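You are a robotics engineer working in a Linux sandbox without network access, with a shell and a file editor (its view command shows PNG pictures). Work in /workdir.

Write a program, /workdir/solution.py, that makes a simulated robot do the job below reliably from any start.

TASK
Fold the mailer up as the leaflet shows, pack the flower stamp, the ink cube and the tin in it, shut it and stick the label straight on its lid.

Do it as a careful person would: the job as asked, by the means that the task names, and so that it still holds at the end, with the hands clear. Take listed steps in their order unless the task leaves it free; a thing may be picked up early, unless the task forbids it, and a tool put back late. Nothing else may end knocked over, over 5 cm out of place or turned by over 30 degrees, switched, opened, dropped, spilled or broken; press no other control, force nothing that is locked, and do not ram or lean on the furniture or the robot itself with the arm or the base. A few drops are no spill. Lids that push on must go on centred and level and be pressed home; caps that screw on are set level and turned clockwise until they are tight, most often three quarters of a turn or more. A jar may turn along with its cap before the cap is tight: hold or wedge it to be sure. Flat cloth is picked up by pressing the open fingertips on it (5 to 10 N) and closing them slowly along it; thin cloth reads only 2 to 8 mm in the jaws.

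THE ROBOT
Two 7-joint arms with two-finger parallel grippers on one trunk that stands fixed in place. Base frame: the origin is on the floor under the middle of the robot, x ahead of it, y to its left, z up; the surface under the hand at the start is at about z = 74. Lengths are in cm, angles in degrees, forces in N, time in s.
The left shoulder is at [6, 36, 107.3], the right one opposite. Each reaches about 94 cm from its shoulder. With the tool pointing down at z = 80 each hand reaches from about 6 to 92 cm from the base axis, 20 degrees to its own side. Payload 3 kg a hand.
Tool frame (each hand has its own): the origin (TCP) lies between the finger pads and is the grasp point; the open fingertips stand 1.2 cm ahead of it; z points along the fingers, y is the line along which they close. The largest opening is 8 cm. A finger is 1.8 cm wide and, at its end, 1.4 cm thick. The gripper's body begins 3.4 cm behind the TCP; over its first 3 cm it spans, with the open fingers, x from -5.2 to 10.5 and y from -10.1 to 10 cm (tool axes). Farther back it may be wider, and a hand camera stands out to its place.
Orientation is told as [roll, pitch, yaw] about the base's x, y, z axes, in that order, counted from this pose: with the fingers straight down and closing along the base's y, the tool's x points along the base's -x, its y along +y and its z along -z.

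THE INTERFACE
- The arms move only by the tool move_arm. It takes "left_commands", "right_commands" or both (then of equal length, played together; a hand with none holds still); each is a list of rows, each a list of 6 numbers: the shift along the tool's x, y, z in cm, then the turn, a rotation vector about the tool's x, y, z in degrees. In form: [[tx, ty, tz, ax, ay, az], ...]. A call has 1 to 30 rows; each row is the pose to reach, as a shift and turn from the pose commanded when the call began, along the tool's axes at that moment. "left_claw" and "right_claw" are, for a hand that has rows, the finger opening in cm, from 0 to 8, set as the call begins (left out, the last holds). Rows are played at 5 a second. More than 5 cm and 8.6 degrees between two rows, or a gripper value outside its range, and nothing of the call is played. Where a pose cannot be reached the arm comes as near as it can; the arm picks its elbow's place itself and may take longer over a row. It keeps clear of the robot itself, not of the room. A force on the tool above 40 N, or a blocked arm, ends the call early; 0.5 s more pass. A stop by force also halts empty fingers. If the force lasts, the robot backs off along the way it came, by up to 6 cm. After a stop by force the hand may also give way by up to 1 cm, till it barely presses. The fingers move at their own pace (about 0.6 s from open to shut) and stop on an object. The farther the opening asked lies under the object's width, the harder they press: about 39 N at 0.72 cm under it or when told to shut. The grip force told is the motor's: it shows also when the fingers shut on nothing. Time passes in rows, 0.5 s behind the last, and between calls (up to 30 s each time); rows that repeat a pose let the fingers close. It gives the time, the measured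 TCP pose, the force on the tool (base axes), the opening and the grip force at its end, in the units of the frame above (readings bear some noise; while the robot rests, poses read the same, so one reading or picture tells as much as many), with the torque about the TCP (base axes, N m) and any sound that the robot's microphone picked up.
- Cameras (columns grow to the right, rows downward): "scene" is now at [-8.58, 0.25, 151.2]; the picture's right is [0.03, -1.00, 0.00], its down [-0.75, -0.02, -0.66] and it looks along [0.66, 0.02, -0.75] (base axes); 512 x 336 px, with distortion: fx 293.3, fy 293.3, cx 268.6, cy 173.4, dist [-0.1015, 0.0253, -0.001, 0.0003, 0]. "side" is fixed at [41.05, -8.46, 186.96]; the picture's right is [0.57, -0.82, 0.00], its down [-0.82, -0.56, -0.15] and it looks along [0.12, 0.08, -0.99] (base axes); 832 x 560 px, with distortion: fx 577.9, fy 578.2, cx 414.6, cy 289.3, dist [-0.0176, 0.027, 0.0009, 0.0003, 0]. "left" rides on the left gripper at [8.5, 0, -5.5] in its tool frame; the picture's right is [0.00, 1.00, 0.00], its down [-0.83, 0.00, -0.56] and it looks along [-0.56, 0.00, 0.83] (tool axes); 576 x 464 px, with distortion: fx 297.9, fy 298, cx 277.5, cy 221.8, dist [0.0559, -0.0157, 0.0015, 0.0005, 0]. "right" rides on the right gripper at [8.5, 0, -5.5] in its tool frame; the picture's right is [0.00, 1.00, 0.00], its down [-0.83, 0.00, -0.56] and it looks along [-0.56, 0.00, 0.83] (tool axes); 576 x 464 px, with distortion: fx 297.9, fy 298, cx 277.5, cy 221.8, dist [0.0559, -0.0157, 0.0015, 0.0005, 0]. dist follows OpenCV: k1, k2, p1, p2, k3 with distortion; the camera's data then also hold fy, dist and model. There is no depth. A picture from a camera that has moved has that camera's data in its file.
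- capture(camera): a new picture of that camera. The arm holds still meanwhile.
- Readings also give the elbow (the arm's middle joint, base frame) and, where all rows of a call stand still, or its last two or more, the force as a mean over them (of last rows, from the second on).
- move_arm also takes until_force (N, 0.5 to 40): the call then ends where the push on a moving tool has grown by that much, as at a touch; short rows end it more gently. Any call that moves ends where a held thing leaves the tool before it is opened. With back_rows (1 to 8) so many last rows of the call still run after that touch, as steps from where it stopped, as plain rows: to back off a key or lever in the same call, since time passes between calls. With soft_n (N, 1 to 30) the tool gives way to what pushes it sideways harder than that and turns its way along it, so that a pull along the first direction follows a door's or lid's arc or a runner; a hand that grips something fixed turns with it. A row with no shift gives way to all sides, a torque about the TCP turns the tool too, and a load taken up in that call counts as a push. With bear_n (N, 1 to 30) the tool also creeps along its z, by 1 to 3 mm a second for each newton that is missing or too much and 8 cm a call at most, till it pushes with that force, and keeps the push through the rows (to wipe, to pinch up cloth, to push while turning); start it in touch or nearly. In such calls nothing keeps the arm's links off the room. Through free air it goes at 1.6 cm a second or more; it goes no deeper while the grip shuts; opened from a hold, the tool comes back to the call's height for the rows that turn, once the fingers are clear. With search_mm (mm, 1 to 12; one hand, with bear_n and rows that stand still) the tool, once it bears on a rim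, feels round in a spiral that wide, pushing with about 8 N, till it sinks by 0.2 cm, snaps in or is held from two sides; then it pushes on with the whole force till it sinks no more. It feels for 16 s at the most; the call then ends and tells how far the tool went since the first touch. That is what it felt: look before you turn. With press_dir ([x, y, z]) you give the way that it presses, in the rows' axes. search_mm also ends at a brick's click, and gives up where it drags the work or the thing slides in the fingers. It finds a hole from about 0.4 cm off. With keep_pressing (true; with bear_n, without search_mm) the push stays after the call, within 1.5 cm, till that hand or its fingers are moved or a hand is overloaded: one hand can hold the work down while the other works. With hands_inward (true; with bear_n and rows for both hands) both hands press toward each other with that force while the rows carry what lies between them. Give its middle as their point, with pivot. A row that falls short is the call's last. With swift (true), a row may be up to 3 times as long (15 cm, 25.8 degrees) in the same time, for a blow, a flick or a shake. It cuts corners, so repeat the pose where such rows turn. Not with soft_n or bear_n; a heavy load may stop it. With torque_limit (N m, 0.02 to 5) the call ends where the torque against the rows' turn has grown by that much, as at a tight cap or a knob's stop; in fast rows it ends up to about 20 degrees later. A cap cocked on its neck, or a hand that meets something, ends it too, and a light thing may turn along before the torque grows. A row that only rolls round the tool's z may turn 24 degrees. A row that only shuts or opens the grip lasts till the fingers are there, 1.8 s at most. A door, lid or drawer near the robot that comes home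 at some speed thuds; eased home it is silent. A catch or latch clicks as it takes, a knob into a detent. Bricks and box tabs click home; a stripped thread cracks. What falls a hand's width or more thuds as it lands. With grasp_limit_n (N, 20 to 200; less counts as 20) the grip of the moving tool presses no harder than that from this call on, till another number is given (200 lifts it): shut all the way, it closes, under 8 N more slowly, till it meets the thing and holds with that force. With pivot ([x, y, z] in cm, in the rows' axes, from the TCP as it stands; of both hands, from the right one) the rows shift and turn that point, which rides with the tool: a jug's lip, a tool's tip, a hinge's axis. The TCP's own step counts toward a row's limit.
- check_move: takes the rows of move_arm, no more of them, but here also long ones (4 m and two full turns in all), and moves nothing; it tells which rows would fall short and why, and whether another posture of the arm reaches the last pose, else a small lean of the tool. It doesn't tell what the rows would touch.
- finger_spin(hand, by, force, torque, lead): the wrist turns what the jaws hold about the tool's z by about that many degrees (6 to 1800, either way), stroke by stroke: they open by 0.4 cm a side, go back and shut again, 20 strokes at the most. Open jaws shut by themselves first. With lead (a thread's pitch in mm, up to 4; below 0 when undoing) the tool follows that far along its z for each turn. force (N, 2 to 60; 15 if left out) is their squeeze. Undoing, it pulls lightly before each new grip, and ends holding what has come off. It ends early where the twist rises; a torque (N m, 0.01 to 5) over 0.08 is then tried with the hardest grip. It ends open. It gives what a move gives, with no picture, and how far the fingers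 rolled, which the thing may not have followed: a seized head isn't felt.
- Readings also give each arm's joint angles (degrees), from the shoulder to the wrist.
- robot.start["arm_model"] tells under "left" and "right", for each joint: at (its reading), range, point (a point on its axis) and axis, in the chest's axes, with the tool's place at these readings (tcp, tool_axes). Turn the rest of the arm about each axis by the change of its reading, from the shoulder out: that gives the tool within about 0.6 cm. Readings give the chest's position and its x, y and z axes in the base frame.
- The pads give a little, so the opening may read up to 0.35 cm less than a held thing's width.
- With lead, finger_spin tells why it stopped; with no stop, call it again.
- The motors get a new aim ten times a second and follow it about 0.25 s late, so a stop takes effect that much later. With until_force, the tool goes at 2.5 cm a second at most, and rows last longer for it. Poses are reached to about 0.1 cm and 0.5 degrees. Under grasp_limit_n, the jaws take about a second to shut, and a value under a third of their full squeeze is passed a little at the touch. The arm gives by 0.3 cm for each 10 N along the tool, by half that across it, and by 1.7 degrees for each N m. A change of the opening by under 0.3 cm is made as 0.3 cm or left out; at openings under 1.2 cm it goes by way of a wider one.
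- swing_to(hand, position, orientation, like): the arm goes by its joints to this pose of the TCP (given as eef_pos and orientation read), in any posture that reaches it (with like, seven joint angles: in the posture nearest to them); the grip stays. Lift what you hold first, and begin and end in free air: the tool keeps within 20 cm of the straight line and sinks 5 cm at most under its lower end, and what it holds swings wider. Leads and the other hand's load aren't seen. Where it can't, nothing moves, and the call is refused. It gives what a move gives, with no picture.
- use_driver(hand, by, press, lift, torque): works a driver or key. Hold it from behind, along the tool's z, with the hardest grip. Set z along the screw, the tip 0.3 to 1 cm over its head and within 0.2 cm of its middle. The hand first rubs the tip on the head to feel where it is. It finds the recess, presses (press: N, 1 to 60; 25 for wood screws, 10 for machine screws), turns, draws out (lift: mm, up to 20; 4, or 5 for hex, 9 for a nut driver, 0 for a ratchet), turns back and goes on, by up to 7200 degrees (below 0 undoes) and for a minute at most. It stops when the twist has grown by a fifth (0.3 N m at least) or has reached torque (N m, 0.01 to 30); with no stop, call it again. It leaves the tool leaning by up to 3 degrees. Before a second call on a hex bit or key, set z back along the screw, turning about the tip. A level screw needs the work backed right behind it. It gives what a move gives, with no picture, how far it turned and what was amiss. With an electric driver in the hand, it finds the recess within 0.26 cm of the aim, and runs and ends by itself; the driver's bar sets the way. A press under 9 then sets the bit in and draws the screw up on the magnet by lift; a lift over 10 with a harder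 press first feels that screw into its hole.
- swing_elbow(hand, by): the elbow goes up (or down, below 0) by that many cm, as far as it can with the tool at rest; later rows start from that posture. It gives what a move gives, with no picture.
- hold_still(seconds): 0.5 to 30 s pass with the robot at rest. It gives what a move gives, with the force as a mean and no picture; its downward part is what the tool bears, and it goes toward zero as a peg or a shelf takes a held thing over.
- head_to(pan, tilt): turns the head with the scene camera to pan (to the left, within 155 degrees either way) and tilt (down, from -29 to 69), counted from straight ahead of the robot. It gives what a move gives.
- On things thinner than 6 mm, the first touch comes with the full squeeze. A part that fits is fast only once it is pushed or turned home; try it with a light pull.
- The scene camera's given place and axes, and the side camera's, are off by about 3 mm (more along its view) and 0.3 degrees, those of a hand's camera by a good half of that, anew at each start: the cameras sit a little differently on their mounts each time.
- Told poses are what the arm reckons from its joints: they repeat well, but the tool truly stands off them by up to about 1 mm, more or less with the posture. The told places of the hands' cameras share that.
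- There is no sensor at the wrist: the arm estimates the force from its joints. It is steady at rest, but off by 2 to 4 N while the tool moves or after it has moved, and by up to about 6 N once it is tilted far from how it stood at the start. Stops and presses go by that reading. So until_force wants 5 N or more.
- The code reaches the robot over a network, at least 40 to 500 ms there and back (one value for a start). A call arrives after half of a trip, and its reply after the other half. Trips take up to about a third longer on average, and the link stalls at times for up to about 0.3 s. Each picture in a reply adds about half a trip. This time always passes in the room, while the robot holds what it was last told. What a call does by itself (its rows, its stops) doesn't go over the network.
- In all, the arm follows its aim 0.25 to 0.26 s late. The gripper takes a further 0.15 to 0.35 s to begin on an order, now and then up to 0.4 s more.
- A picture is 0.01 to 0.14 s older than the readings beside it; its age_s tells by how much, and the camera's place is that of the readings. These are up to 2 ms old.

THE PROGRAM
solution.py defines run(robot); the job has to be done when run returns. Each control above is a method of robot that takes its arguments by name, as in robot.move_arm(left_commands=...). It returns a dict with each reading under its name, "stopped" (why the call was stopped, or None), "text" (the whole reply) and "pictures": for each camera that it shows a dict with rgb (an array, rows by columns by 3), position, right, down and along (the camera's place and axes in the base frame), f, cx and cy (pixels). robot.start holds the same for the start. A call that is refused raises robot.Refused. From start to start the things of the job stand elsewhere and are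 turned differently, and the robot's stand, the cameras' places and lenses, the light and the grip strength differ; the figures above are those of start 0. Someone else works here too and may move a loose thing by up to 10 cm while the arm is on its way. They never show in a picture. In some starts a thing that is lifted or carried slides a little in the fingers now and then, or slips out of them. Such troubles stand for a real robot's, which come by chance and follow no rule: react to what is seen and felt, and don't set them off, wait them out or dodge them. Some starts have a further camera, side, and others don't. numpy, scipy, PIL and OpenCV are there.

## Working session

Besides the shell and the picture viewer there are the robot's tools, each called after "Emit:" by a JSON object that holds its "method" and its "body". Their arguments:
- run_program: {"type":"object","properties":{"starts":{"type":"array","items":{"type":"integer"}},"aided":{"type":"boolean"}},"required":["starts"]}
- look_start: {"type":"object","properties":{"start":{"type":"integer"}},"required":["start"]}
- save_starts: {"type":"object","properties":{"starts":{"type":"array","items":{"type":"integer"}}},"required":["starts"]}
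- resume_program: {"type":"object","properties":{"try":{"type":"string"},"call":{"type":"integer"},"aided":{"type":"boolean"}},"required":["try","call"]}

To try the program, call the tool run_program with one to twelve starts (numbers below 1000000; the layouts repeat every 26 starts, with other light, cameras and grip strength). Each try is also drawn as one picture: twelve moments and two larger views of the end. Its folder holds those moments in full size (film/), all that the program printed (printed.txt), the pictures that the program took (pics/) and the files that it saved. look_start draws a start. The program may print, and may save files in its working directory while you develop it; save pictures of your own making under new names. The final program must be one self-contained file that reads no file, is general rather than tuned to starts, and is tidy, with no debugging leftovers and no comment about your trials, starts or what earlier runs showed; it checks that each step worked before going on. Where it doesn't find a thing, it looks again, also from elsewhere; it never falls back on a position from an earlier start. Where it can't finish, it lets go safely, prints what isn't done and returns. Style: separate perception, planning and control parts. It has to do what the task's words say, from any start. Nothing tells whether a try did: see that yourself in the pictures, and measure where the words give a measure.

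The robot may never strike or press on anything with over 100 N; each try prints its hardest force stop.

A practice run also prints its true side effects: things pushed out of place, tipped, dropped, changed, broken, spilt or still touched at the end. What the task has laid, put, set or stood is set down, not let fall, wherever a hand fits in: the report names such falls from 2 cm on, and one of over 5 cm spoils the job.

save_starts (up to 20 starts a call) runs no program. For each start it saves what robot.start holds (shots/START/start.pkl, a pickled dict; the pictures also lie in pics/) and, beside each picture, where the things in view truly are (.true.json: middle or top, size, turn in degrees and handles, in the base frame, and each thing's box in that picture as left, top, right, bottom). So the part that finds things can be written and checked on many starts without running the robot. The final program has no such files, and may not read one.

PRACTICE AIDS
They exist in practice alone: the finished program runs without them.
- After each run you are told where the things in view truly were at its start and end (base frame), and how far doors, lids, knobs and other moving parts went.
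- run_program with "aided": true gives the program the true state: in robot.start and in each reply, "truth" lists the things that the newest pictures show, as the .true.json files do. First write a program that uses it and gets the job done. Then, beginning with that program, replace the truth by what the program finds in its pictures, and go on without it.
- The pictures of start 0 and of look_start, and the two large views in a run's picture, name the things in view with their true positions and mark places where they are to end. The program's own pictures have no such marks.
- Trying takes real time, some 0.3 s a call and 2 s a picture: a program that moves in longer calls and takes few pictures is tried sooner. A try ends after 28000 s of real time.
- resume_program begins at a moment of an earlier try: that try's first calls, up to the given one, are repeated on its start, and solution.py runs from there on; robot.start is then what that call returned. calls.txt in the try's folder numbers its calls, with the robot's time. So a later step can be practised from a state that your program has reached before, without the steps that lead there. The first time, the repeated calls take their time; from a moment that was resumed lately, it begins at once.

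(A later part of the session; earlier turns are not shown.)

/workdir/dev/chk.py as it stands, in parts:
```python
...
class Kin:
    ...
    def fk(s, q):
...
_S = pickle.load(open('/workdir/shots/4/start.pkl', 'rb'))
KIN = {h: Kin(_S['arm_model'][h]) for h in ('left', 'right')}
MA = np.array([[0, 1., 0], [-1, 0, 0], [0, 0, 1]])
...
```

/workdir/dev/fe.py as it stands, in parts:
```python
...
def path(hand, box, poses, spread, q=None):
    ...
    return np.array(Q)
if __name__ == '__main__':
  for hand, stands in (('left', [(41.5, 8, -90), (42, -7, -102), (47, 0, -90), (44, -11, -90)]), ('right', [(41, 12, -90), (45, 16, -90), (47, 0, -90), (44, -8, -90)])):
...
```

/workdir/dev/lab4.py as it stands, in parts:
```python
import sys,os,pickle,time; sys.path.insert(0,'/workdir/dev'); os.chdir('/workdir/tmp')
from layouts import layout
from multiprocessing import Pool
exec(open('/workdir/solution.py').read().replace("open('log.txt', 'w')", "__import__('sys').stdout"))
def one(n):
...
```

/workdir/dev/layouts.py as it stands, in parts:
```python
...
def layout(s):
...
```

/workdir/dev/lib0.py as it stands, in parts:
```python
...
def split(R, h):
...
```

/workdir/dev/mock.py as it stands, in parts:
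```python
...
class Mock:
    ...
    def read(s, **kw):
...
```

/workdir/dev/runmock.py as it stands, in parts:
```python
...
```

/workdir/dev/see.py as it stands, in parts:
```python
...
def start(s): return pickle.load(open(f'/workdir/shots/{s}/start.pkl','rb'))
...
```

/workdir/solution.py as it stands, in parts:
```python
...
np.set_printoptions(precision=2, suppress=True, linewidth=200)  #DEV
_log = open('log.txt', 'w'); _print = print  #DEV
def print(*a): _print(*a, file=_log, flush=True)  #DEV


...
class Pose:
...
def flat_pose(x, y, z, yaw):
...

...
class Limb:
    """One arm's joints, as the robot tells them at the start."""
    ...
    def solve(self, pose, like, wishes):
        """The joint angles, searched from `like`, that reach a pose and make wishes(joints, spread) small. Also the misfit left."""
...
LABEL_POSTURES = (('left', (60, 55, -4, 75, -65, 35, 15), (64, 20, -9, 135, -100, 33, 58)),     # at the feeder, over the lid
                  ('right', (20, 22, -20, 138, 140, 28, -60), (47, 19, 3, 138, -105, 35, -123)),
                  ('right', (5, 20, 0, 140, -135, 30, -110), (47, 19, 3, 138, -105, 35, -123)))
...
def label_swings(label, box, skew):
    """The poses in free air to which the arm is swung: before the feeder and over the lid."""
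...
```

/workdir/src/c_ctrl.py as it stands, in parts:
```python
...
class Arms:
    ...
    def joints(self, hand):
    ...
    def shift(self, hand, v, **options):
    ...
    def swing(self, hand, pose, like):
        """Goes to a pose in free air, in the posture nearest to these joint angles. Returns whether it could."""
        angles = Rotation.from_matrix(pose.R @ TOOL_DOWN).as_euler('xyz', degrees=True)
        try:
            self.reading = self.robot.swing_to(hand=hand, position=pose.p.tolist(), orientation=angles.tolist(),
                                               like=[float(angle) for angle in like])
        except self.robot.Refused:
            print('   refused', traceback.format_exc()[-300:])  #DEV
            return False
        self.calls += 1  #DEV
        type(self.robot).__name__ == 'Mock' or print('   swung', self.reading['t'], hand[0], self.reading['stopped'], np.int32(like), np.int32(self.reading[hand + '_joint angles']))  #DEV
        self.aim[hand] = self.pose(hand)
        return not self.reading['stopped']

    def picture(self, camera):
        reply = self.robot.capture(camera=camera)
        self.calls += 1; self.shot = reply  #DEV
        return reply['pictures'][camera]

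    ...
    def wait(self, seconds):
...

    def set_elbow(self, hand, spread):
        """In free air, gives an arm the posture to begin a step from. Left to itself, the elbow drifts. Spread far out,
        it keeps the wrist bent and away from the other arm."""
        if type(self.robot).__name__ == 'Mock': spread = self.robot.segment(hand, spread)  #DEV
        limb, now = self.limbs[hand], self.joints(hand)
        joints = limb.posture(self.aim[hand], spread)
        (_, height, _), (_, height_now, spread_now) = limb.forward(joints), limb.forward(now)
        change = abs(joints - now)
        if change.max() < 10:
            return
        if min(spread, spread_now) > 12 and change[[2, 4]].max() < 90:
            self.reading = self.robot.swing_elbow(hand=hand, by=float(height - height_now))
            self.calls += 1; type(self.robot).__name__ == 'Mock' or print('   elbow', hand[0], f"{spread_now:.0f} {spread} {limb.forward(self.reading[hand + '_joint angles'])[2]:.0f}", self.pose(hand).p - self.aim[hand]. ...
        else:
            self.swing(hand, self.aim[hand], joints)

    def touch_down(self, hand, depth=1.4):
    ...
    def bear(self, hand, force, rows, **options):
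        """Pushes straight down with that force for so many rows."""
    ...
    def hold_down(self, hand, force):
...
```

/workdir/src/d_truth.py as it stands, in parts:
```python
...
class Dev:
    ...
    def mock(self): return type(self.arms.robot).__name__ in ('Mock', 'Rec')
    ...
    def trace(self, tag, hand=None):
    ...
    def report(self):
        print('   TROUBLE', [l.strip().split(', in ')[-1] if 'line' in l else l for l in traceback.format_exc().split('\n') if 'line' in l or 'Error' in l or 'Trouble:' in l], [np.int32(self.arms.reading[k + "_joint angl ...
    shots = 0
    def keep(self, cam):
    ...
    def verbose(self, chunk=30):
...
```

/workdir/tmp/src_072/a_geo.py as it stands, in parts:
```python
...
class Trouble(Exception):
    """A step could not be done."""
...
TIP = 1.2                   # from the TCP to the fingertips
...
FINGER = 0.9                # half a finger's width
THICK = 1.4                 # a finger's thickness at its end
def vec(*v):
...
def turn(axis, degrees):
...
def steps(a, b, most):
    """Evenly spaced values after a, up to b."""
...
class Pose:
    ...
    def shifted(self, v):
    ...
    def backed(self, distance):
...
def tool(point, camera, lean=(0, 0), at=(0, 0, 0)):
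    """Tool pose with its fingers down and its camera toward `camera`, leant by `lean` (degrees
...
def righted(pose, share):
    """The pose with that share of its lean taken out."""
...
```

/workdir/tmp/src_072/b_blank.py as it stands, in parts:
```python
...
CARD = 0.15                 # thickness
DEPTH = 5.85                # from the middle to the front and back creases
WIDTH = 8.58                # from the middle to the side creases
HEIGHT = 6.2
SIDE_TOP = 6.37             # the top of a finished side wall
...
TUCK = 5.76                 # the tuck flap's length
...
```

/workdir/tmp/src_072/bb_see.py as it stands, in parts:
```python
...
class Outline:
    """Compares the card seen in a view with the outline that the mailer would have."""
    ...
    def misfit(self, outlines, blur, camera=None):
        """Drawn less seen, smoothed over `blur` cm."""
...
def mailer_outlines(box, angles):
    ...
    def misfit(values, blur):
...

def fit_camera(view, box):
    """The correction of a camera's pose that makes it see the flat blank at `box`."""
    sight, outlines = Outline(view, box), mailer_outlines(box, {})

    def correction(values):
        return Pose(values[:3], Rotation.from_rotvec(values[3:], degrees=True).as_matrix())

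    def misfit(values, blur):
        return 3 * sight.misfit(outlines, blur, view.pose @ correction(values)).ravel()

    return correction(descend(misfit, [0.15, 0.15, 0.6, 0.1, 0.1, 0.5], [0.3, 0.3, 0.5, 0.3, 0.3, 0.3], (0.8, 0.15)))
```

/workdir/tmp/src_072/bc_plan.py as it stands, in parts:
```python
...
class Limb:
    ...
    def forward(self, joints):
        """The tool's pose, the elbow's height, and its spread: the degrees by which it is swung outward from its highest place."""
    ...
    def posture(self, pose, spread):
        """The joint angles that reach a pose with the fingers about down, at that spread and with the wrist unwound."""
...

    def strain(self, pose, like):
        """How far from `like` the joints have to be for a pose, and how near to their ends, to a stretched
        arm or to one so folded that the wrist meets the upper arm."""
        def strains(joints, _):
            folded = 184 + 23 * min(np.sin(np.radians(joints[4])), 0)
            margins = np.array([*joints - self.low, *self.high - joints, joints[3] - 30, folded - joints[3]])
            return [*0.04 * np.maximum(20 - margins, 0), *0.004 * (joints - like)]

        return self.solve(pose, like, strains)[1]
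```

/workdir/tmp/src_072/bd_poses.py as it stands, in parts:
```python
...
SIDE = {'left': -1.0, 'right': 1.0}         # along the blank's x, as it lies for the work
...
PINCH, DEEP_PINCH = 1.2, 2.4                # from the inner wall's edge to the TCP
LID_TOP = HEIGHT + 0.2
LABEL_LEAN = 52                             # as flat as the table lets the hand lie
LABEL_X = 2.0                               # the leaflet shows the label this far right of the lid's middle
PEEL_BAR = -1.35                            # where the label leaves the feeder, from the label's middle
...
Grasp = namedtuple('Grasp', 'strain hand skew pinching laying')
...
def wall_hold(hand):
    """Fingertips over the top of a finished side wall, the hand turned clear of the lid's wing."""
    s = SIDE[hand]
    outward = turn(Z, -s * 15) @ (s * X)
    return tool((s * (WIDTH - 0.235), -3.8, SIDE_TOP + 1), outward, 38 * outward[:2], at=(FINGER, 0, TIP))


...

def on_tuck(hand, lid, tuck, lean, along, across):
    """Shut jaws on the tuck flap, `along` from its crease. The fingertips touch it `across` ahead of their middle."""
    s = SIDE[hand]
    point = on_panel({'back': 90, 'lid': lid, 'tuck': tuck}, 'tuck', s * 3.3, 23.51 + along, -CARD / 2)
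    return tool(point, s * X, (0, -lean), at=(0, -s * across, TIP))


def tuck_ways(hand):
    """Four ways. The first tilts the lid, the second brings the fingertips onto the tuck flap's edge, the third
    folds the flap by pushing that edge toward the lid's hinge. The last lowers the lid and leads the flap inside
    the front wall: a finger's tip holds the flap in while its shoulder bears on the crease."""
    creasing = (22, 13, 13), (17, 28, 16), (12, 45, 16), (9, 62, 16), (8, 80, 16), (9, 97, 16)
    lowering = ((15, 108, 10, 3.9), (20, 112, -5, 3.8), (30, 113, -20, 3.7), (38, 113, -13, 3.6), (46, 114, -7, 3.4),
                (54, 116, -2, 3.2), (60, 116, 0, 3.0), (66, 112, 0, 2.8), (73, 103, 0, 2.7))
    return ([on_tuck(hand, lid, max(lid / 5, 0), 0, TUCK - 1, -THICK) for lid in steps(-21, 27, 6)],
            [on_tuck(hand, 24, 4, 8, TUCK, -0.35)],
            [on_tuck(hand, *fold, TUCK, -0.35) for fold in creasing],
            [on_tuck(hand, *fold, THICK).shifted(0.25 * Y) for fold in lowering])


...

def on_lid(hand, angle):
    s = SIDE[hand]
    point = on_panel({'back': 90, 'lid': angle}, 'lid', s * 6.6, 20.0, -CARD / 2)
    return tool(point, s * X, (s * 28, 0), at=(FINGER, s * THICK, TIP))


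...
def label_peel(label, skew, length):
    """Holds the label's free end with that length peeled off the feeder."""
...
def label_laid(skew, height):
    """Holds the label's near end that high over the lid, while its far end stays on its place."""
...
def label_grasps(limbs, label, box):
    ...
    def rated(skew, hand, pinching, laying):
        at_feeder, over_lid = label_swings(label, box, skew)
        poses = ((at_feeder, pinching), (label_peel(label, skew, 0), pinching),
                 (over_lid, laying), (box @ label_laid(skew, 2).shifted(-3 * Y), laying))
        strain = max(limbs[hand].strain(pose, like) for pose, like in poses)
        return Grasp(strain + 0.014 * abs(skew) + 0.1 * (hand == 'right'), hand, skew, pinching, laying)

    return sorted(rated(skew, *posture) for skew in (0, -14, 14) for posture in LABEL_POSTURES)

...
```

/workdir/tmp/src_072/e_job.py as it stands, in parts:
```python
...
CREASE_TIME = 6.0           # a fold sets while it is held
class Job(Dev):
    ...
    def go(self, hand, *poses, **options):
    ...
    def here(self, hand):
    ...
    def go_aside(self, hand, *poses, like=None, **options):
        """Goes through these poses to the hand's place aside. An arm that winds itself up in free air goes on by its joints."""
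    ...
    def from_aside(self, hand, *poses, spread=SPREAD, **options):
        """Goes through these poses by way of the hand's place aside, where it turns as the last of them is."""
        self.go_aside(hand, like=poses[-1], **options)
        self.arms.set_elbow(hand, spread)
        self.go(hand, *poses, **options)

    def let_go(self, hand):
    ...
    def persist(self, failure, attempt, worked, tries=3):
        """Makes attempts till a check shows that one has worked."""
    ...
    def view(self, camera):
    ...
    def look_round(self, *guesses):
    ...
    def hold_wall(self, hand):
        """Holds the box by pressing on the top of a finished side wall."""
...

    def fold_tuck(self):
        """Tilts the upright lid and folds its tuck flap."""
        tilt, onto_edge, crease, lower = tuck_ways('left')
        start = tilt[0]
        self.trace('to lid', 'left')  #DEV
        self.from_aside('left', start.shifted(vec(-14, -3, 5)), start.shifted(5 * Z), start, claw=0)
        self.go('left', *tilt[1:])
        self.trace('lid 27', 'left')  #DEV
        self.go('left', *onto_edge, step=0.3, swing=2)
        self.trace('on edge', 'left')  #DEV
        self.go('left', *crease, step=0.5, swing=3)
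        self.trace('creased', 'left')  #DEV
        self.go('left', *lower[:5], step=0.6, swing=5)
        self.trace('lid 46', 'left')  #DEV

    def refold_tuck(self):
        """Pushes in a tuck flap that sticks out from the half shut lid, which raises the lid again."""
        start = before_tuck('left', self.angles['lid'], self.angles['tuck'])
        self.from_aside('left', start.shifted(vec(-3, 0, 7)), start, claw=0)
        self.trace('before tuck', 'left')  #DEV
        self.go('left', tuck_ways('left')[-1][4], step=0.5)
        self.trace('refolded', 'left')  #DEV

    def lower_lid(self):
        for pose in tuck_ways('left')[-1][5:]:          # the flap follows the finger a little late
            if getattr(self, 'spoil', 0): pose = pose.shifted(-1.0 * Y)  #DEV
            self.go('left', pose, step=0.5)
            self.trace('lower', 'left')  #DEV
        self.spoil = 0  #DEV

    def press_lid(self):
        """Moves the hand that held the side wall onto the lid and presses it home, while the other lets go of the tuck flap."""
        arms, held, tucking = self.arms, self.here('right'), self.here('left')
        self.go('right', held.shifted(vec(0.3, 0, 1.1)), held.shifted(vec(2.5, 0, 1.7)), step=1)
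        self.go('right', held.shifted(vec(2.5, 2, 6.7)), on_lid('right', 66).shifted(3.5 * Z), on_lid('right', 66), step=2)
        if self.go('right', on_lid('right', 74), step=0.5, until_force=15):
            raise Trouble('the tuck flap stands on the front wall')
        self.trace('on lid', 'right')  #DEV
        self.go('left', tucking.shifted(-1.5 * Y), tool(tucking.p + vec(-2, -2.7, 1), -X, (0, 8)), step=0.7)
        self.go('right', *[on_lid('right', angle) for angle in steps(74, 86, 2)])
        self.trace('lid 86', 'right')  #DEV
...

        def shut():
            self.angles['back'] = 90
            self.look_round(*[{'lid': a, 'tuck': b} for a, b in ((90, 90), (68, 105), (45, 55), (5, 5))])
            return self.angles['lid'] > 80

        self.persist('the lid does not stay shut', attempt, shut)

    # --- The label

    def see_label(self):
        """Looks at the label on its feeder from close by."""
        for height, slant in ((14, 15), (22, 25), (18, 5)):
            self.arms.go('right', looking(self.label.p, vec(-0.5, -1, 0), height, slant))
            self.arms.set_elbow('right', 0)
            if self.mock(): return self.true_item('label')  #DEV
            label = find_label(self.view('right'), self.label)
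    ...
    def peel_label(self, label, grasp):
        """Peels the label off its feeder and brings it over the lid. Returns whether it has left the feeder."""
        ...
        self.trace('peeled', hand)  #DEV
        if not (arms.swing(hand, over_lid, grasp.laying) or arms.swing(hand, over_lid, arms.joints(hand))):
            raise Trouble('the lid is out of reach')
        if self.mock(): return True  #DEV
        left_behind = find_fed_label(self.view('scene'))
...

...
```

```bash
cd /workdir; ./build all; cat > dev/sw.py <<'E'
import sys,os,pickle; sys.path.insert(0,'/workdir/dev'); os.chdir('/workdir/tmp')
from layouts import layout
from chk import Kin, hand_world
exec(open('/workdir/solution.py').read().replace("open('log.txt', 'w')", "__import__('sys').stdout"))
def line(n, h, q0, q1, show=False):
    st=pickle.load(open(f'/workdir/shots/{n%26}/start.pkl','rb')); K=Kin(st['arm_model'][h]); q0,q1=np.array(q0,float),np.array(q1,float)
    a,b=K.fk(q0)[0],K.fk(q1)[0]; out=[]
    for t in np.linspace(0,1,11):
        p,R,pts,_=K.fk(q0+t*(q1-q0)); u=np.clip((p-a)@(b-a)/max((b-a)@(b-a),1e-6),0,1); out.append((np.linalg.norm(p-a-u*(b-a)),p[2]-min(a[2],b[2])))
        if show: print('    ',p.round(0),R[:,2].round(1),'wrist',pts[4].round(0),'elbow',pts[3].round(0))
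    out=np.array(out); print(n,h,a.round(0),b.round(0),'dev',out[:,0].max().round(1),'sink',out[:,1].min().round(1), 'wrist',pts[4].round(0),'elbow',pts[3].round(0))
def target(n,h,skew,like,which=0,box=None):
    st=pickle.load(open(f'/workdir/shots/{n%26}/start.pkl','rb')); t=layout(n%26)['label']; label=flat_pose(*t['centre'],t['yaw'])
    pose=label_swings(label,box or Pose(),skew)[which]; q,e=Limb(st,h).solve(pose,np.array(like,float),lambda j,_:0.002*(j-like)); return q
if __name__=='__main__':
    line(138,'right',[7,-9,6,148,1,41,11],[-84,57,101,143,-61,70,-17],1)
    L=LABEL_POSTURES[0][1]
    line(131,'left',[-6,-11,0,150,0,41,-95],[63,44,-6,78,-61,45,11])
    line(140,'left',[8,-11,0,149,0,41,-81],[43,42,3,83,-79,20,1])
    line(144,'left',[3,-11,0,150,0,41,-85],[59,43,6,80,-74,38,8])
    for n,q0,sk in ((146,[-14,-10,1,148,0,41,-103],0),(146,[-15,-10,2,148,0,41,-18],14),(149,[0,-11,0,150,0,41,-90],0)):
        q=target(n,'left',sk,L); print(np.int32(q)); line(n,'left',q0,q)
    line(149,'right',[11,-23,-10,163,143,13,-66],[32,14,24,127,-79,55,-140],1)
    q=target(146,'right',14,LABEL_POSTURES[1][2],1,flat_pose(44,16.5,74,-95)); print(np.int32(q)); line(146,'right',[35,-21,-23,162,123,18,-47],q,1)
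    st=pickle.load(open('/workdir/shots/0/start.pkl','rb')); print(st['arm_model']['left']['range'])
E
python3 dev/sw.py
```

```text
     [ 48. -26.  95.] [ 0. -0. -1.] wrist [ 40. -28. 116.] elbow [  9. -35. 140.]
     [ 46. -27.  91.] [-0.1 -0.1 -1. ] wrist [ 41. -28. 112.] elbow [ 13. -34. 139.]
     [ 44. -28.  86.] [-0.3 -0.2 -1. ] wrist [ 41. -27. 109.] elbow [ 16. -34. 138.]
     [ 41. -28.  83.] [-0.3 -0.2 -0.9] wrist [ 41. -27. 106.] elbow [ 19. -36. 137.]
     [ 39. -27.  81.] [-0.4 -0.2 -0.9] wrist [ 41. -27. 104.] elbow [ 22. -38. 136.]
     [ 38. -26.  80.] [-0.4 -0.2 -0.9] wrist [ 42. -26. 103.] elbow [ 24. -42. 134.]
     [ 38. -24.  81.] [-0.4 -0.2 -0.9] wrist [ 42. -26. 103.] elbow [ 24. -45. 133.]
     [ 39. -23.  83.] [-0.4 -0.2 -0.9] wrist [ 42. -27. 105.] elbow [ 24. -49. 131.]
     [ 41. -23.  86.] [-0.3 -0.1 -0.9] wrist [ 43. -28. 108.] elbow [ 23. -53. 129.]
     [ 44. -23.  90.] [-0.2 -0.  -1. ] wrist [ 43. -30. 112.] elbow [ 20. -57. 128.]
     [ 48. -26.  96.] [ 0.  0. -1.] wrist [ 43. -33. 117.] elbow [ 17. -61. 126.]
138 right [ 48. -26.  95.] [ 48. -26.  96.] dev 18.3 sink -15.1 wrist [ 43. -33. 117.] elbow [ 17. -61. 126.]
131 left [48. 40. 96.] [ 55. -28.  97.] dev 14.0 sink 0.0 wrist [ 39. -20. 111.] elbow [ 19.  12. 124.]
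140 left [49. 30. 96.] [ 63. -23.  97.] dev 11.1 sink 0.0 wrist [ 51.  -9. 110.] elbow [ 26.  17. 125.]
144 left [48. 34. 96.] [ 47. -35.  97.] dev 13.7 sink 0.0 wrist [ 35. -21. 111.] elbow [ 19.  12. 125.]
[ 74  42  -1  79 -52  75  28]
146 left [49. 46. 96.] [ 40. -27.  96.] dev 14.7 sink -0.1 wrist [ 25. -26. 112.] elbow [ 14.  10. 125.]
[ 78  56  -7  55 -41  93  19]
146 left [48. 46. 96.] [ 40. -28.  96.] dev 17.5 sink -0.0 wrist [ 25. -31. 112.] elbow [ 13.   6. 118.]
[ 76  64   0  41 -52  81  14]
149 left [48. 36. 96.] [ 39. -37.  96.] dev 18.2 sink 0.0 wrist [ 23. -33. 111.] elbow [ 13.   5. 113.]
     [ 44. -36.  96.] [ 0.8  0.2 -0.6] wrist [ 32. -36. 115.] elbow [  1. -38. 140.]
     [ 48. -33.  98.] [ 0.7  0.4 -0.6] wrist [ 34. -33. 116.] elbow [  4. -38. 140.]
     [ 50. -27.  98.] [ 0.5  0.5 -0.7] wrist [ 36. -30. 116.] elbow [  6. -37. 140.]
     [ 50. -21.  98.] [ 0.3  0.5 -0.8] wrist [ 37. -26. 116.] elbow [  7. -36. 140.]
     [ 49. -16.  97.] [ 0.1  0.5 -0.9] wrist [ 38. -22. 115.] elbow [  9. -34. 140.]
     [ 47. -11.  96.] [ 0.   0.3 -0.9] wrist [ 38. -19. 115.] elbow [ 11. -33. 139.]
     [45. -8. 94.] [-0.   0.1 -1. ] wrist [ 38. -14. 115.] elbow [ 12. -32. 139.]
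     [44. -6. 93.] [ 0.1 -0.1 -1. ] wrist [ 37. -10. 114.] elbow [ 14. -30. 138.]
     [45. -4. 93.] [ 0.3 -0.3 -0.9] wrist [ 36.  -6. 113.] elbow [ 15. -28. 138.]
     [46. -1. 93.] [ 0.5 -0.3 -0.8] wrist [ 35.  -2. 113.] elbow [ 16. -27. 137.]
     [47.  5. 95.] [ 0.8 -0.2 -0.6] wrist [ 33.   2. 112.] elbow [ 17. -25. 136.]
149 right [ 44. -36.  96.] [47.  5. 95.] dev 5.6 sink -2.5 wrist [ 33.   2. 112.] elbow [ 17. -25. 136.]
[  49   17    6  121  -96   34 -134]
     [ 45. -27.  96.] [ 0.6  0.5 -0.6] wrist [ 33. -31. 114.] elbow [  4. -41. 140.]
     [ 47. -23.  97.] [ 0.5  0.6 -0.7] wrist [ 34. -28. 115.] elbow [  6. -39. 140.]
     [ 49. -19.  98.] [ 0.3  0.6 -0.7] wrist [ 36. -25. 115.] elbow [  8. -38. 140.]
     [ 49. -15.  98.] [ 0.2  0.5 -0.8] wrist [ 37. -22. 115.] elbow [  9. -36. 140.]
     [ 49. -11.  98.] [ 0.1  0.4 -0.9] wrist [ 37. -18. 115.] elbow [ 11. -34. 140.]
     [49. -7. 97.] [ 0.1  0.2 -1. ] wrist [ 38. -15. 115.] elbow [ 12. -32. 139.]
     [48. -3. 96.] [ 0.2  0.1 -1. ] wrist [ 38. -11. 115.] elbow [ 13. -30. 139.]
     [47.  1. 96.] [ 0.3 -0.  -0.9] wrist [ 37.  -7. 114.] elbow [ 14. -28. 138.]
     [47.  4. 95.] [ 0.5 -0.1 -0.9] wrist [ 36.  -3. 113.] elbow [ 15. -26. 137.]
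     [46.  9. 95.] [ 0.7  0.  -0.7] wrist [ 35.   0. 112.] elbow [ 16. -24. 136.]
     [45. 14. 95.] [ 0.8  0.2 -0.6] wrist [ 33.   4. 112.] elbow [ 16. -22. 135.]
146 right [ 45. -27.  96.] [45. 14. 95.] dev 4.9 sink -0.2 wrist [ 33.   4. 112.] elbow [ 16. -22. 135.]
[[-164.0, 164.0], [-99.0, 99.0], [-164.0, 164.0], [6.0, 174.0], [-164.0, 164.0], [-33.0, 179.0], [-209.0, 119.0]]
```

```bash
cd /workdir; grep -A12 "peeled" runs/072_start146/log.txt | grep -i "refused:" ; grep "Refused:" runs/072_start146/log.txt; cat > dev/sw2.py <<'E'
exec(open('/workdir/dev/sw.py').read().split("if __name__")[0])
st=pickle.load(open('/workdir/shots/8/start.pkl','rb'))
for h,q0,q1 in (('right',[7,-9,6,148,1,41,11],[-84,57,101,143,-61,70,-17]),('left',[3,-15,7,143,3,51,-79],[-101,59,102,144,-61,71,-57]),('right',[21.9,2.1,4.4,119.4,-0.2,58.5,26.4],[-91,58,100,141,-62,71,30])):
    L=Limb(st,h); q0=np.array(q0,float); pose=L.forward(q0)[0]; q1=L.solve(pose,np.array(q1,float),lambda j,_:0.002*(j-q1))[0]
    for sh in ((0.5,1),(0.6,1),(0.33,0.67,1)):
        q=q0
        for s in sh:
            like=q0+s*(q1-q0); qn=L.solve(pose,like,lambda j,_:0.002*(j-like))[0]; print(np.int32(qn), round(L.forward(qn)[2]), end=' '); line(8,h,q,qn); q=qn
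        print()
E
python3 dev/sw2.py | cut -c1-130
```

```text
Refused: it found no way there; nothing moved
Refused: it found no way there; nothing moved
Refused: it found no way there; nothing moved
Refused: it found no way there; nothing moved
Refused: it found no way there; nothing movedTraceback (most recent call last):
  File "/workdir/dev/sw2.py", line 8, in <module>
    like=q0+s*(q1-q0); qn=L.solve(pose,like,lambda j,_:0.002*(j-like))[0]; print(np.int32(qn), round(L.forward(qn)[2]), end=' '); line(8,h,q,qn); q=qn
                                                                           ~~~~~^^^^^^^^^^^^^^^^^^^^^^^^^^^^^^^^^^^^^^^^^^^^^^^^
TypeError: print() got an unexpected keyword argument 'end'
```

```bash
cd /workdir; sed -i "s/, end=' ')/)/" dev/sw2.py; python3 dev/sw2.py | cut -c1-130 | paste -sd' ' | sed 's/wrist[^]]*] elbow[^]]*]/\n/g'
```

```text
[-30 -12  44 147  12  41   2] -9 8 right [ 48. -26.  95.] [ 48. -26.  95.] dev 0.6 sink 0.0 
 [-88  40 101 144 -49  57  47] 41 8 right [ 48. -26.  95.] [ 48. -26.  95.] dev 10.3 sink -8.9 
  [-32 -12  45 147  13  41   2] -9 8 right [ 48. -26.  95.] [ 48. -26.  95.] dev 0.7 sink 0.0 
 [-88  40 101 144 -49  57  47] 41 8 right [ 48. -26.  95.] [ 48. -26.  95.] dev 10.1 sink -8.7 
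  [-17 -10  31 147   7  41   6] -6 8 right [ 48. -26.  95.] [ 48. -26.  95.] dev 0.2 sink 0.0 
 [-91  34 103 145 -43  53  43] 35 8 right [ 48. -26.  95.] [ 48. -26.  95.] dev 10.6 sink -9.4 
 [-88  40 101 144 -49  57  47] 41 8 right [ 48. -26.  95.] [ 48. -26.  95.] dev 0.0 sink 0.0 
  [-33 -19  42 142  17  52 -90] -14 8 left [ 50.  28. 102.] [ 50.  28. 102.] dev 0.8 sink 0.0 
 [-91  51 109 138 -51  71 -38] 53 8 left [ 50.  28. 102.] [ 50.  28. 102.] dev 14.7 sink -13.0 
  [-96  42 111 139 -43  65 -44] 43 8 left [ 50.  28. 102.] [ 50.  28. 102.] dev 16.6 sink -15.5 
 [-91  51 109 138 -51  71 -38] 53 8 left [ 50.  28. 102.] [ 50.  28. 102.] dev 0.1 sink 0.0 
  [-19 -16  29 142  11  51 -85] -9 8 left [ 50.  28. 102.] [ 50.  28. 102.] dev 0.3 sink 0.0 
 [-97  40 112 140 -41  64 -45] 41 8 left [ 50.  28. 102.] [ 50.  28. 102.] dev 14.4 sink -13.4 
 [-91  51 109 138 -51  71 -38] 53 8 left [ 50.  28. 102.] [ 50.  28. 102.] dev 0.2 sink 0.0 
  [-21   3  48 119  -2  58  28] 3 8 right [ 56. -12. 105.] [ 56. -12. 105.] dev 0.2 sink -0.2 
 [-53  45  94 115 -47  75  58] 50 8 right [ 56. -12. 105.] [ 56. -12. 105.] dev 6.9 sink -6.3 
  [-31   4  59 119  -4  58  29] 4 8 right [ 56. -12. 105.] [ 56. -12. 105.] dev 0.5 sink -0.5 
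 [-53  45  94 115 -47  75  58] 50 8 right [ 56. -12. 105.] [ 56. -12. 105.] dev 5.1 sink -4.5 
  [ -6   2  32 119  -1  58  27] 1 8 right [ 56. -12. 105.] [ 56. -12. 105.] dev 0.1 sink -0.1 
 [-54  16  84 118 -19  61  40] 18 8 right [ 56. -12. 105.] [ 56. -12. 105.] dev 2.9 sink -2.9 
 [-53  45  94 115 -47  75  58] 50 8 right [ 56. -12. 105.] [ 56. -12. 105.] dev 1.0 sink -0.4 
 
```

```bash
cd /workdir; sed -n '298,322p' runs/072_start138/calls.txt | cut -c1-220; ls runs/072_start138/film; cat runs/072_start138/printed.txt | head -30 | cut -c1-400
```

```text
298 629.3 s hold_still
299 631.3 s move_arm
300 634.2 s move_arm
301 635.0 s move_arm
302 637.0 s move_arm
303 640.0 s move_arm
304 640.0 s capture
305 640.2 s capture
306 640.3 s capture
307 645.2 s move_arm
308 650.4 s swing_to
309 652.6 s move_arm
310 659.2 s move_arm
311 660.0 s move_arm
312 661.1 s move_arm
313 662.7 s move_arm
314 664.8 s move_arm
315 664.9 s capture
316 665.0 s capture
317 665.1 s capture
318 672.0 s move_arm
319 673.0 s swing_elbow
320 675.6 s move_arm
321 679.1 s move_arm
322 680.5 s move_arm
00_0s.png
01_27s.png
02_75s.png
03_144s.png
04_210s.png
05_327s.png
06_419s.png
07_509s.png
08_575s.png
09_704s.png
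10_814s.png
11_866s.png
```

```bash
cd /workdir; cp -r src tmp/src_074; python3 - <<'E'
import sys; sys.path.insert(0,'dev'); from sub import sub
# wall hold on the outer corner
sub('bd_poses', '''    """Fingertips over the top of a finished side wall, the hand turned clear of the lid's wing."""
    s = SIDE[hand]
    outward = turn(Z, -s * 15) @ (s * X)
    return tool((s * (WIDTH - 0.235), -3.8, SIDE_TOP + 1), outward, 38 * outward[:2], at=(FINGER, 0, TIP))''',
'''    """Fingertips over the outer corner of a finished side wall's top, where they can't slip into the box and
    leave the lid's way free. The hand is turned clear of the lid's wing."""
    s = SIDE[hand]
    return tool((s * (WIDTH + CARD / 2), -3.7, SIDE_TOP + 1), turn(Z, -s * 24) @ (s * X), (s * 37, 0), at=(0, 0, TIP))''')
sub('bd_poses', '''def on_tuck(hand, lid, tuck, lean, along, across):
    """Shut jaws on the tuck flap, `along` from its crease. The fingertips touch it `across` ahead of their middle."""''',
'''def on_tuck(hand, lid, tuck, lean, along=TUCK, across=-0.05):
    """Shut jaws on the tuck flap, `along` from its crease. The fingertips touch it `across` behind their middle."""''')
s=open('src/bd_poses.py').read()
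a=s.index('def tuck_ways(hand):'); b=s.index('def on_lid(hand, angle):')
s=s[:a]+'''def creasing_ways(hand):
    """Three ways. The first tilts the upright lid, the second brings the fingertips onto the tuck flap's edge,
    the third folds the flap by pushing that edge toward the lid's hinge."""
    folds = (22, 13, 13), (17, 28, 16), (12, 45, 16), (9, 62, 16), (8, 80, 16), CREASED
    return ([on_tuck(hand, lid, max(lid / 5, 0), 0, TUCK - 1, -THICK) for lid in steps(-21, 27, 6)],
            [on_tuck(hand, 24, 4, 8)], [on_tuck(hand, *fold) for fold in folds])


def refolding_way(hand, lid, tuck):
    """Fingertips on the edge of a tuck flap that sticks out from the half shut lid. They raise the lid as they fold the flap."""
    lean = np.clip(lid + tuck / 5 - 12, 12, 48)
    folds = [(lid, tuck, lean), *np.linspace((lid, max(tuck, 0) + 15, lean), CREASED, 7)]
    return [on_tuck(hand, *fold) for fold in folds]


def tucking_ways(hand):
    """Three ways that lower the lid. On the first the fingertips fold the flap further, on the second they lead it inside
    the front wall. On the last they pass down outside that wall, while the gripper's body bears on the lid."""
    def poses(*folds):
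        return [on_tuck(hand, *fold, THICK).shifted(0.25 * Y) for fold in folds]

    s = SIDE[hand]
    return (poses((15, 108, 10, 3.9), (20, 112, -5, 3.8), (30, 113, -20, 3.7), (38, 113, -13, 3.6), (46, 114, -7, 3.4)),
            poses((54, 116, -2, 3.2), (60, 116, 0, 3.0), (66, 112, 0, 2.8), (73, 103, 0, 2.7)),
            [tool((s * 3.3, -DEPTH - out, height), s * X, at=(0, -s * THICK, TIP))
             for out, height in ((-0.5, 6.55), (0.65, 6.5), (0.9, 5.3), (1.5, 3.8))])


'''+s[b:]
s=s.replace('''LID_TOP = HEIGHT + 0.2
''','''LID_TOP = HEIGHT + 0.2
CREASED = 9, 97, 16                         # the folds of lid and tuck flap, and the hand's lean, once the flap is creased
''')
open('src/bd_poses.py','w').write(s)

sub('bd_poses', '''        poses = ((at_feeder, pinching), (label_peel(label, skew, 0), pinching),
                 (over_lid, laying), (box @ label_laid(skew, 2).shifted(-3 * Y), laying))
        strain = max(limbs[hand].strain(pose, like) for pose, like in poses)
        return Grasp(strain + 0.014 * abs(skew) + 0.1 * (hand == 'right'), hand, skew, pinching, laying)

    return sorted(rated(skew, *posture) for skew in (0, -14, 14) for posture in LABEL_POSTURES)''',
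'''        poses = ((at_feeder, pinching), (over_lid, laying), (label_peel(label, skew, 0), pinching),
                 (box @ label_laid(skew, 2).shifted(-3 * Y), laying))
        postures, strains = zip(*(limbs[hand].easiest(pose, like) for pose, like in poses))
        return Grasp(max(strains) + 0.014 * abs(skew) + 0.1 * (hand == 'right'), hand, skew, *postures[:2])

    grasps = (rated(skew, *posture) for skew in (0, -14, 14) for posture in LABEL_POSTURES)
    return sorted(grasps, key=lambda grasp: grasp.strain)''')
sub('bc_plan', '''    def strain(self, pose, like):
        """How far from `like` the joints have to be for a pose, and how near to their ends, to a stretched
        arm or to one so folded that the wrist meets the upper arm."""
        def strains(joints, _):
            folded = 184 + 23 * min(np.sin(np.radians(joints[4])), 0)
            margins = np.array([*joints - self.low, *self.high - joints, joints[3] - 30, folded - joints[3]])
            return [*0.04 * np.maximum(20 - margins, 0), *0.004 * (joints - like)]

        return self.solve(pose, like, strains)[1]''',
'''    def easiest(self, pose, like):
        """The joint angles for a pose, and their strain: how far they are from `like`, and how near to their ends,
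        to a stretched arm, to one so folded that the wrist meets the upper arm, or to one that lies across the chest."""
        def strains(joints, _):
            folded = 184 + 23 * min(np.sin(np.radians(joints[4])), 0)
            margins = np.array([*joints - self.low, *self.high - joints, joints[3] - 30, folded - joints[3], 2 * (72 - joints[0])])
            return [*0.04 * np.maximum(20 - margins, 0), *0.004 * (joints - like)]

        return self.solve(pose, like, strains)''')

sub('bb_see', '''def fit_camera(view, box):''', '''def likeliest(view, box, angles, guesses):
    """Which of the guesses at the folds a view shows, if the mailer is at `box`."""
    sight = Outline(view, box)
    misfits = [np.sum(sight.misfit(mailer_outlines(box, {**angles, **guess}), 0.5) ** 2) for guess in guesses]
    print('   likeliest', np.array(misfits))  #DEV
    return guesses[np.argmin(misfits)]


def fit_camera(view, box):''')

sub('c_ctrl', '''    def picture(self, camera):''', '''    def travel(self, hand, pose, like):
        """Swings to a pose. If no way there is found, tries again with the hand upright, and at last goes there by rows."""
        for stop in (righted(self.aim[hand], 1).shifted(6 * Z), righted(pose, 1).shifted(6 * Z)):
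            if self.swing(hand, pose, like):
                return
            with suppress(Trouble):
                self.go(hand, stop)
        if not self.swing(hand, pose, like):
            self.go(hand, pose)

    def picture(self, camera):''')
sub('c_ctrl', '''traceback.format_exc()[-300:])''', '''traceback.format_exc().split('\\n')[-2], hand, np.int32(self.joints(hand)), np.int32(like), self.aim[hand].p, pose.p)''')
sub('c_ctrl', '''    def set_elbow(self, hand, spread):
        """In free air, gives an arm the posture to begin a step from. Left to itself, the elbow drifts. Spread far out,
        it keeps the wrist bent and away from the other arm."""''', '''    def set_elbow(self, hand, spread, rise=0.0):
        """In free air, gives an arm the posture to begin a step from. Left to itself, the elbow drifts. Spread far out,
        it keeps the wrist bent and away from the other arm. If the hand has to swing round for it, it first rises that far."""''')
sub('c_ctrl', '''        else:
            self.swing(hand, self.aim[hand], joints)''', '''        else:
            if rise:
                self.shift(hand, rise * Z)
            self.swing(hand, self.aim[hand], limb.posture(self.aim[hand], spread))''')
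sub('e_job', '''        self.arms.set_elbow(hand, spread)
        self.go(hand, *poses, **options)''', '''        self.arms.set_elbow(hand, spread, rise=11 * (self.angles.get('back', 0) > 35))      # over the upright lid
        self.go(hand, *poses, **options)''')
sub('e_job', '''        if not (arms.swing(hand, over_lid, grasp.laying) or arms.swing(hand, over_lid, arms.joints(hand))):
            raise Trouble('the lid is out of reach')
''', '''        arms.travel(hand, over_lid, grasp.laying)
''')

s=open('src/e_job.py').read()
a=s.index('    def fold_tuck(self):'); b=s.index('    # --- The label')
s=s[:a]+'''    def fold_tuck(self):
        """Tilts the upright lid and folds its tuck flap."""
        (start, *tilt), onto_edge, crease = creasing_ways('left')
        self.trace('to lid', 'left')  #DEV
        self.from_aside('left', start.shifted(vec(-14, -3, 5)), start.shifted(5 * Z), start, claw=0)
        self.go('left', *tilt)
        self.trace('lid 27', 'left')  #DEV
        self.go('left', *onto_edge, step=0.3, swing=2)
        self.trace('on edge', 'left')  #DEV
        self.go('left', *crease, step=0.5, swing=3)
        self.trace('creased', 'left')  #DEV

    def refold_tuck(self):
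        start, *way = refolding_way('left', self.angles['lid'], self.angles['tuck'])
        self.from_aside('left', righted(start.backed(3).shifted(vec(-6, 0, 6)), 0.6), start.backed(3), claw=0)
        self.trace('before tuck', 'left')  #DEV
        if getattr(self, 'watch', 0): self.verbose(5)  #DEV
        self.go('left', start, *way, step=0.5, swing=3)
        self.verbose(0); self.trace('refolded', 'left')  #DEV

    def lower_lid(self):
        """Lowers the lid by its folded tuck flap, till the flap is well inside the front wall."""
        folding, leading, passing = tucking_ways('left')
        guesses = {'lid': 13, 'tuck': 96}, {'lid': 36, 'tuck': 2}, {'lid': 8, 'tuck': 2}
        if not self.mock() and likeliest(self.view('scene'), self.box, self.angles, guesses) != guesses[0]: raise Trouble('the tuck flap has slipped off the fingertips')  #DEV
        self.go('left', *folding, step=0.6, swing=5)
        self.trace('lid 46', 'left')  #DEV
        for pose in leading:            # the flap follows the finger a little late
            if getattr(self, 'spoil', 0): pose = pose.shifted(-1.2 * Y)  #DEV
            self.go('left', pose, step=0.5)
            self.trace('lower', 'left')  #DEV
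        if getattr(self, 'spoil', 0): passing = [p.shifted(-1.2 * Y) for p in passing]; self.spoil = 0  #DEV
        self.go('left', *passing[:2], step=0.3)
        self.trace('passed', 'left')  #DEV
        if self.go('left', *passing[2:], step=0.3, until_force=14):
            raise Trouble('the tuck flap stands on the front wall')
        self.trace('deep', 'left')  #DEV

    def hand_over_lid(self):
        """Moves the hand that held the side wall onto the lid, so that the other can let go of it."""
        held, tucking = self.here('right'), self.here('left')
        self.go('right', held.shifted(vec(0.6, 0, 1.1)), held.shifted(vec(1.8, 0, 2.2)), step=1)
        self.go('right', held.shifted(vec(1.8, 2, 6)), on_lid('right', 72).shifted(2.5 * Z), on_lid('right', 72), on_lid('right', 78), step=2)
        self.trace('on lid', 'right')  #DEV
        self.go_aside('left', tucking.shifted(vec(0, -0.5, 2)), tucking.shifted(vec(-2, -0.5, 5)), tucking.shifted(vec(-6, 2, 10)))

    def press_lid(self):
        self.go('right', *[on_lid('right', angle) for angle in steps(78, 86, 2)])
        self.trace('lid 86', 'right')  #DEV
        self.arms.bear('right', 12, 10)
        self.arms.hold_down('right', 12)
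        self.arms.wait(CREASE_TIME)
        self.trace('lid pressed', 'right')  #DEV
        self.let_go('right')
        self.trace('shut', 'right')  #DEV

    def shut_lid(self):
        def attempt():
            lid, tuck = self.angles.get('lid', 0), self.angles.get('tuck', 0)
            if lid > 60 and tuck > 85:          # the flap is inside, but the lid has risen again
                self.from_aside('right', on_lid('right', 55).shifted(vec(6, 0, 6)), *[on_lid('right', a) for a in steps(50, 78, 5)], claw=0)
            else:
                self.hold_wall('right')
                self.fold_tuck() if lid < 22 and tuck < 20 else self.refold_tuck()
                self.lower_lid()
                self.hand_over_lid()
            self.press_lid()

        def shut():
            self.angles['back'] = 90
            self.look_round(*[{'lid': a, 'tuck': b} for a, b in ((90, 90), (68, 105), (50, 52), (10, 3))])
            return self.angles['lid'] > 80

        self.persist('the lid does not stay shut', attempt, shut, tries=4)

'''+s[b:]
open('src/e_job.py','w').write(s)
E
./build all; python3 dev/lab4.py
```

```text
 0 [ 63. -34.] -69 box[47. 4.] 1s rf0:0.22 rf14:0.51 r0:0.85 r14:0.96
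 1 [ 60. -28.] -90 box[47. 12.] 1s l0:0.30 l14:0.48 l-14:0.54 r-14:0.55
 2 [ 61. -34.] -73 box[47. 6.] 1s rf0:0.34 rf14:0.49 l-14:0.80 r14:1.00
 3 [ 60. -48.] -90 box[46. -2.] 1s rf0:0.42 rf14:0.49 r0:0.93 r-14:1.11
 4 [ 62. -39.] -98 box[46. 1.] 1s r-14:0.46 rf14:0.71 r0:0.81 l-14:0.98
 5 [ 60. -49.] -66 box[47. -0.] 1s rf0:0.33 rf-14:0.45 rf14:0.60 r-14:1.30
 6 [ 63. -27.] -63 box[46. 10.] 1s rf0:0.22 l-14:0.47 rf14:0.51 r0:0.82
 7 [ 48. -30.] -107 box[47. 12.] 1s l0:0.30 l14:0.48 l-14:0.54 r0:0.67
 8 [ 58. -37.] -94 box[47. 2.] 1s l-14:0.38 r-14:0.54 rf14:0.65 l0:0.81
 9 [ 53. -29.] -84 box[47. 12.] 1s l0:0.33 l14:0.53 l-14:0.59 r-14:0.67
10 [ 66. -27.] -113 box[46. 1.] 1s l0:0.12 r0:0.29 l14:0.36 l-14:0.43
11 [ 54. -50.] -68 box[47. -2.] 1s rf0:0.36 rf-14:0.48 rf14:0.63 r0:1.11
12 [ 53. -35.] -59 box[45. 8.] 1s rf0:0.41 rf14:0.63 rf-14:0.81 r0:1.11
13 [ 54. -21.] -111 box[50. 16.] 1s l0:0.27 l14:0.53 r14:0.63 r0:0.64
14 [ 51. -37.] -110 box[46. 4.] 1s l0:0.10 l14:0.35 l-14:0.39 r0:0.54
15 [ 65. -34.] -74 box[46. 1.] 1s rf0:0.29 rf14:0.49 r0:0.82 r14:0.94
16 [ 45. -25.] -67 box[46. 17.] 1s l0:0.57 l14:0.79 rf14:0.81 l-14:0.93
17 [ 65. -26.] -105 box[46. 2.] 1s l0:0.10 r0:0.26 l14:0.36 l-14:0.40
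18 [ 59. -28.] -71 box[46. 10.] 1s l0:0.35 rf14:0.48 l-14:0.48 rf0:0.58
19 [ 45. -36.] -74 box[46. 6.] 1s l-14:0.41 l0:0.75 rf0:0.79 rf14:0.81
20 [ 55. -30.] -114 box[47. 10.] 1s l0:0.26 l14:0.41 l-14:0.47 r0:0.67
21 [ 56. -31.] -108 box[47. 9.] 1s l0:0.22 l14:0.37 l-14:0.44 r0:0.52
22 [ 72. -40.] -57 box[51. 1.] 1s rf0:0.32 rf-14:0.46 rf14:0.60 r0:0.77
23 [ 49. -22.] -106 box[44. 16.] 1s l0:0.61 r14:0.72 l14:0.80 l-14:0.87
24 [ 58. -40.] -120 box[44. -2.] 1s l0:0.22 l-14:0.43 r0:0.47 r-14:0.76
25 [ 55. -38.] -76 box[46. 2.] 1s rf0:0.32 rf14:0.55 r0:1.03 r14:1.31
```

```bash
cd /workdir; python3 - <<'E'
import sys; sys.path.insert(0,'dev'); from sub import sub
sub('e_job', '''        guesses = {'lid': 13, 'tuck': 96}, {'lid': 36, 'tuck': 2}, {'lid': 8, 'tuck': 2}
        if not self.mock() and likeliest(self.view('scene'), self.box, self.angles, guesses) != guesses[0]: raise Trouble('the tuck flap has slipped off the fingertips')  #DEV
''', '''        self.check_tuck()
''')
sub('e_job', '''    def lower_lid(self):''', '''    def check_tuck(self):
        if self.mock(): return  #DEV
        folded, *unfolded = [{'lid': lid, 'tuck': tuck} for lid, tuck in ((13, 96), (36, 2), (8, 2), (60, 40))]
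        if likeliest(self.view('scene'), self.box, self.angles, [folded, *unfolded]) != folded:
            raise Trouble('the tuck flap has slipped off the fingertips')

    def lower_lid(self):''')
E
./build survey clear_board raise_front place_blank raise_back stand_walls "fold_side('left')" "move_box('left',job.room.places()[1])" "fold_side('right')" "move_box('right',job.room.places()[1])" "fold_wing('right')" "fold_wing('left')" shut_lid '!job.angles.update(lid=56,tuck=51)' shut_lid '!job.angles.update(lid=68,tuck=105)' shut_lid stick_label
(OMP_NUM_THREADS=1 LIM=0.6 python3 dev/runmock.py > tmp/mock1.txt 2>&1 &) ; sleep 4
./build survey '!job.box=job.room.places()[1]; job.g=job.fetch_label()' '!g=job.g; job.go(g.hand, label_laid(g.skew,6).shifted(Z), step=2); job.trace("over",g.hand); job.go(g.hand, *[label_laid(g.skew, h) for h in (5,4,3,2,1.4)]); job.trace("laid",g.hand); o=OTHER[g.hand]; pin=label_pin(o); job.from_aside(o, pin.shifted(vec(SIDE[o]*12,3,6)), pin, claw=0); job.trace("pin",o); free=label_laid(g.skew,1.4).shifted(0.45*Z); job.go(g.hand, free.shifted(-3.5*Y), free.shifted(vec(0,-4.5,3.5)), free.shifted(vec(-SIDE[o]*3,-3,7))); job.trace("drawn",g.hand); job.swing_aside(g.hand, like=tool(Z,-Y))'; tail -2 solution.py | cut -c1-300
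```

```text
STAGES = {None: ['survey', '!job.box=job.room.places()[1]; job.g=job.fetch_label()', '!g=job.g; job.go(g.hand, label_laid(g.skew,6).shifted(Z), step=2); job.trace("over",g.hand); job.go(g.hand, *[label_laid(g.skew, h) for h in (5,4,3,2,1.4)]); job.trace("laid",g.hand); o=OTHER[g.hand]; pin=label_pin
CENTRES = {}
```

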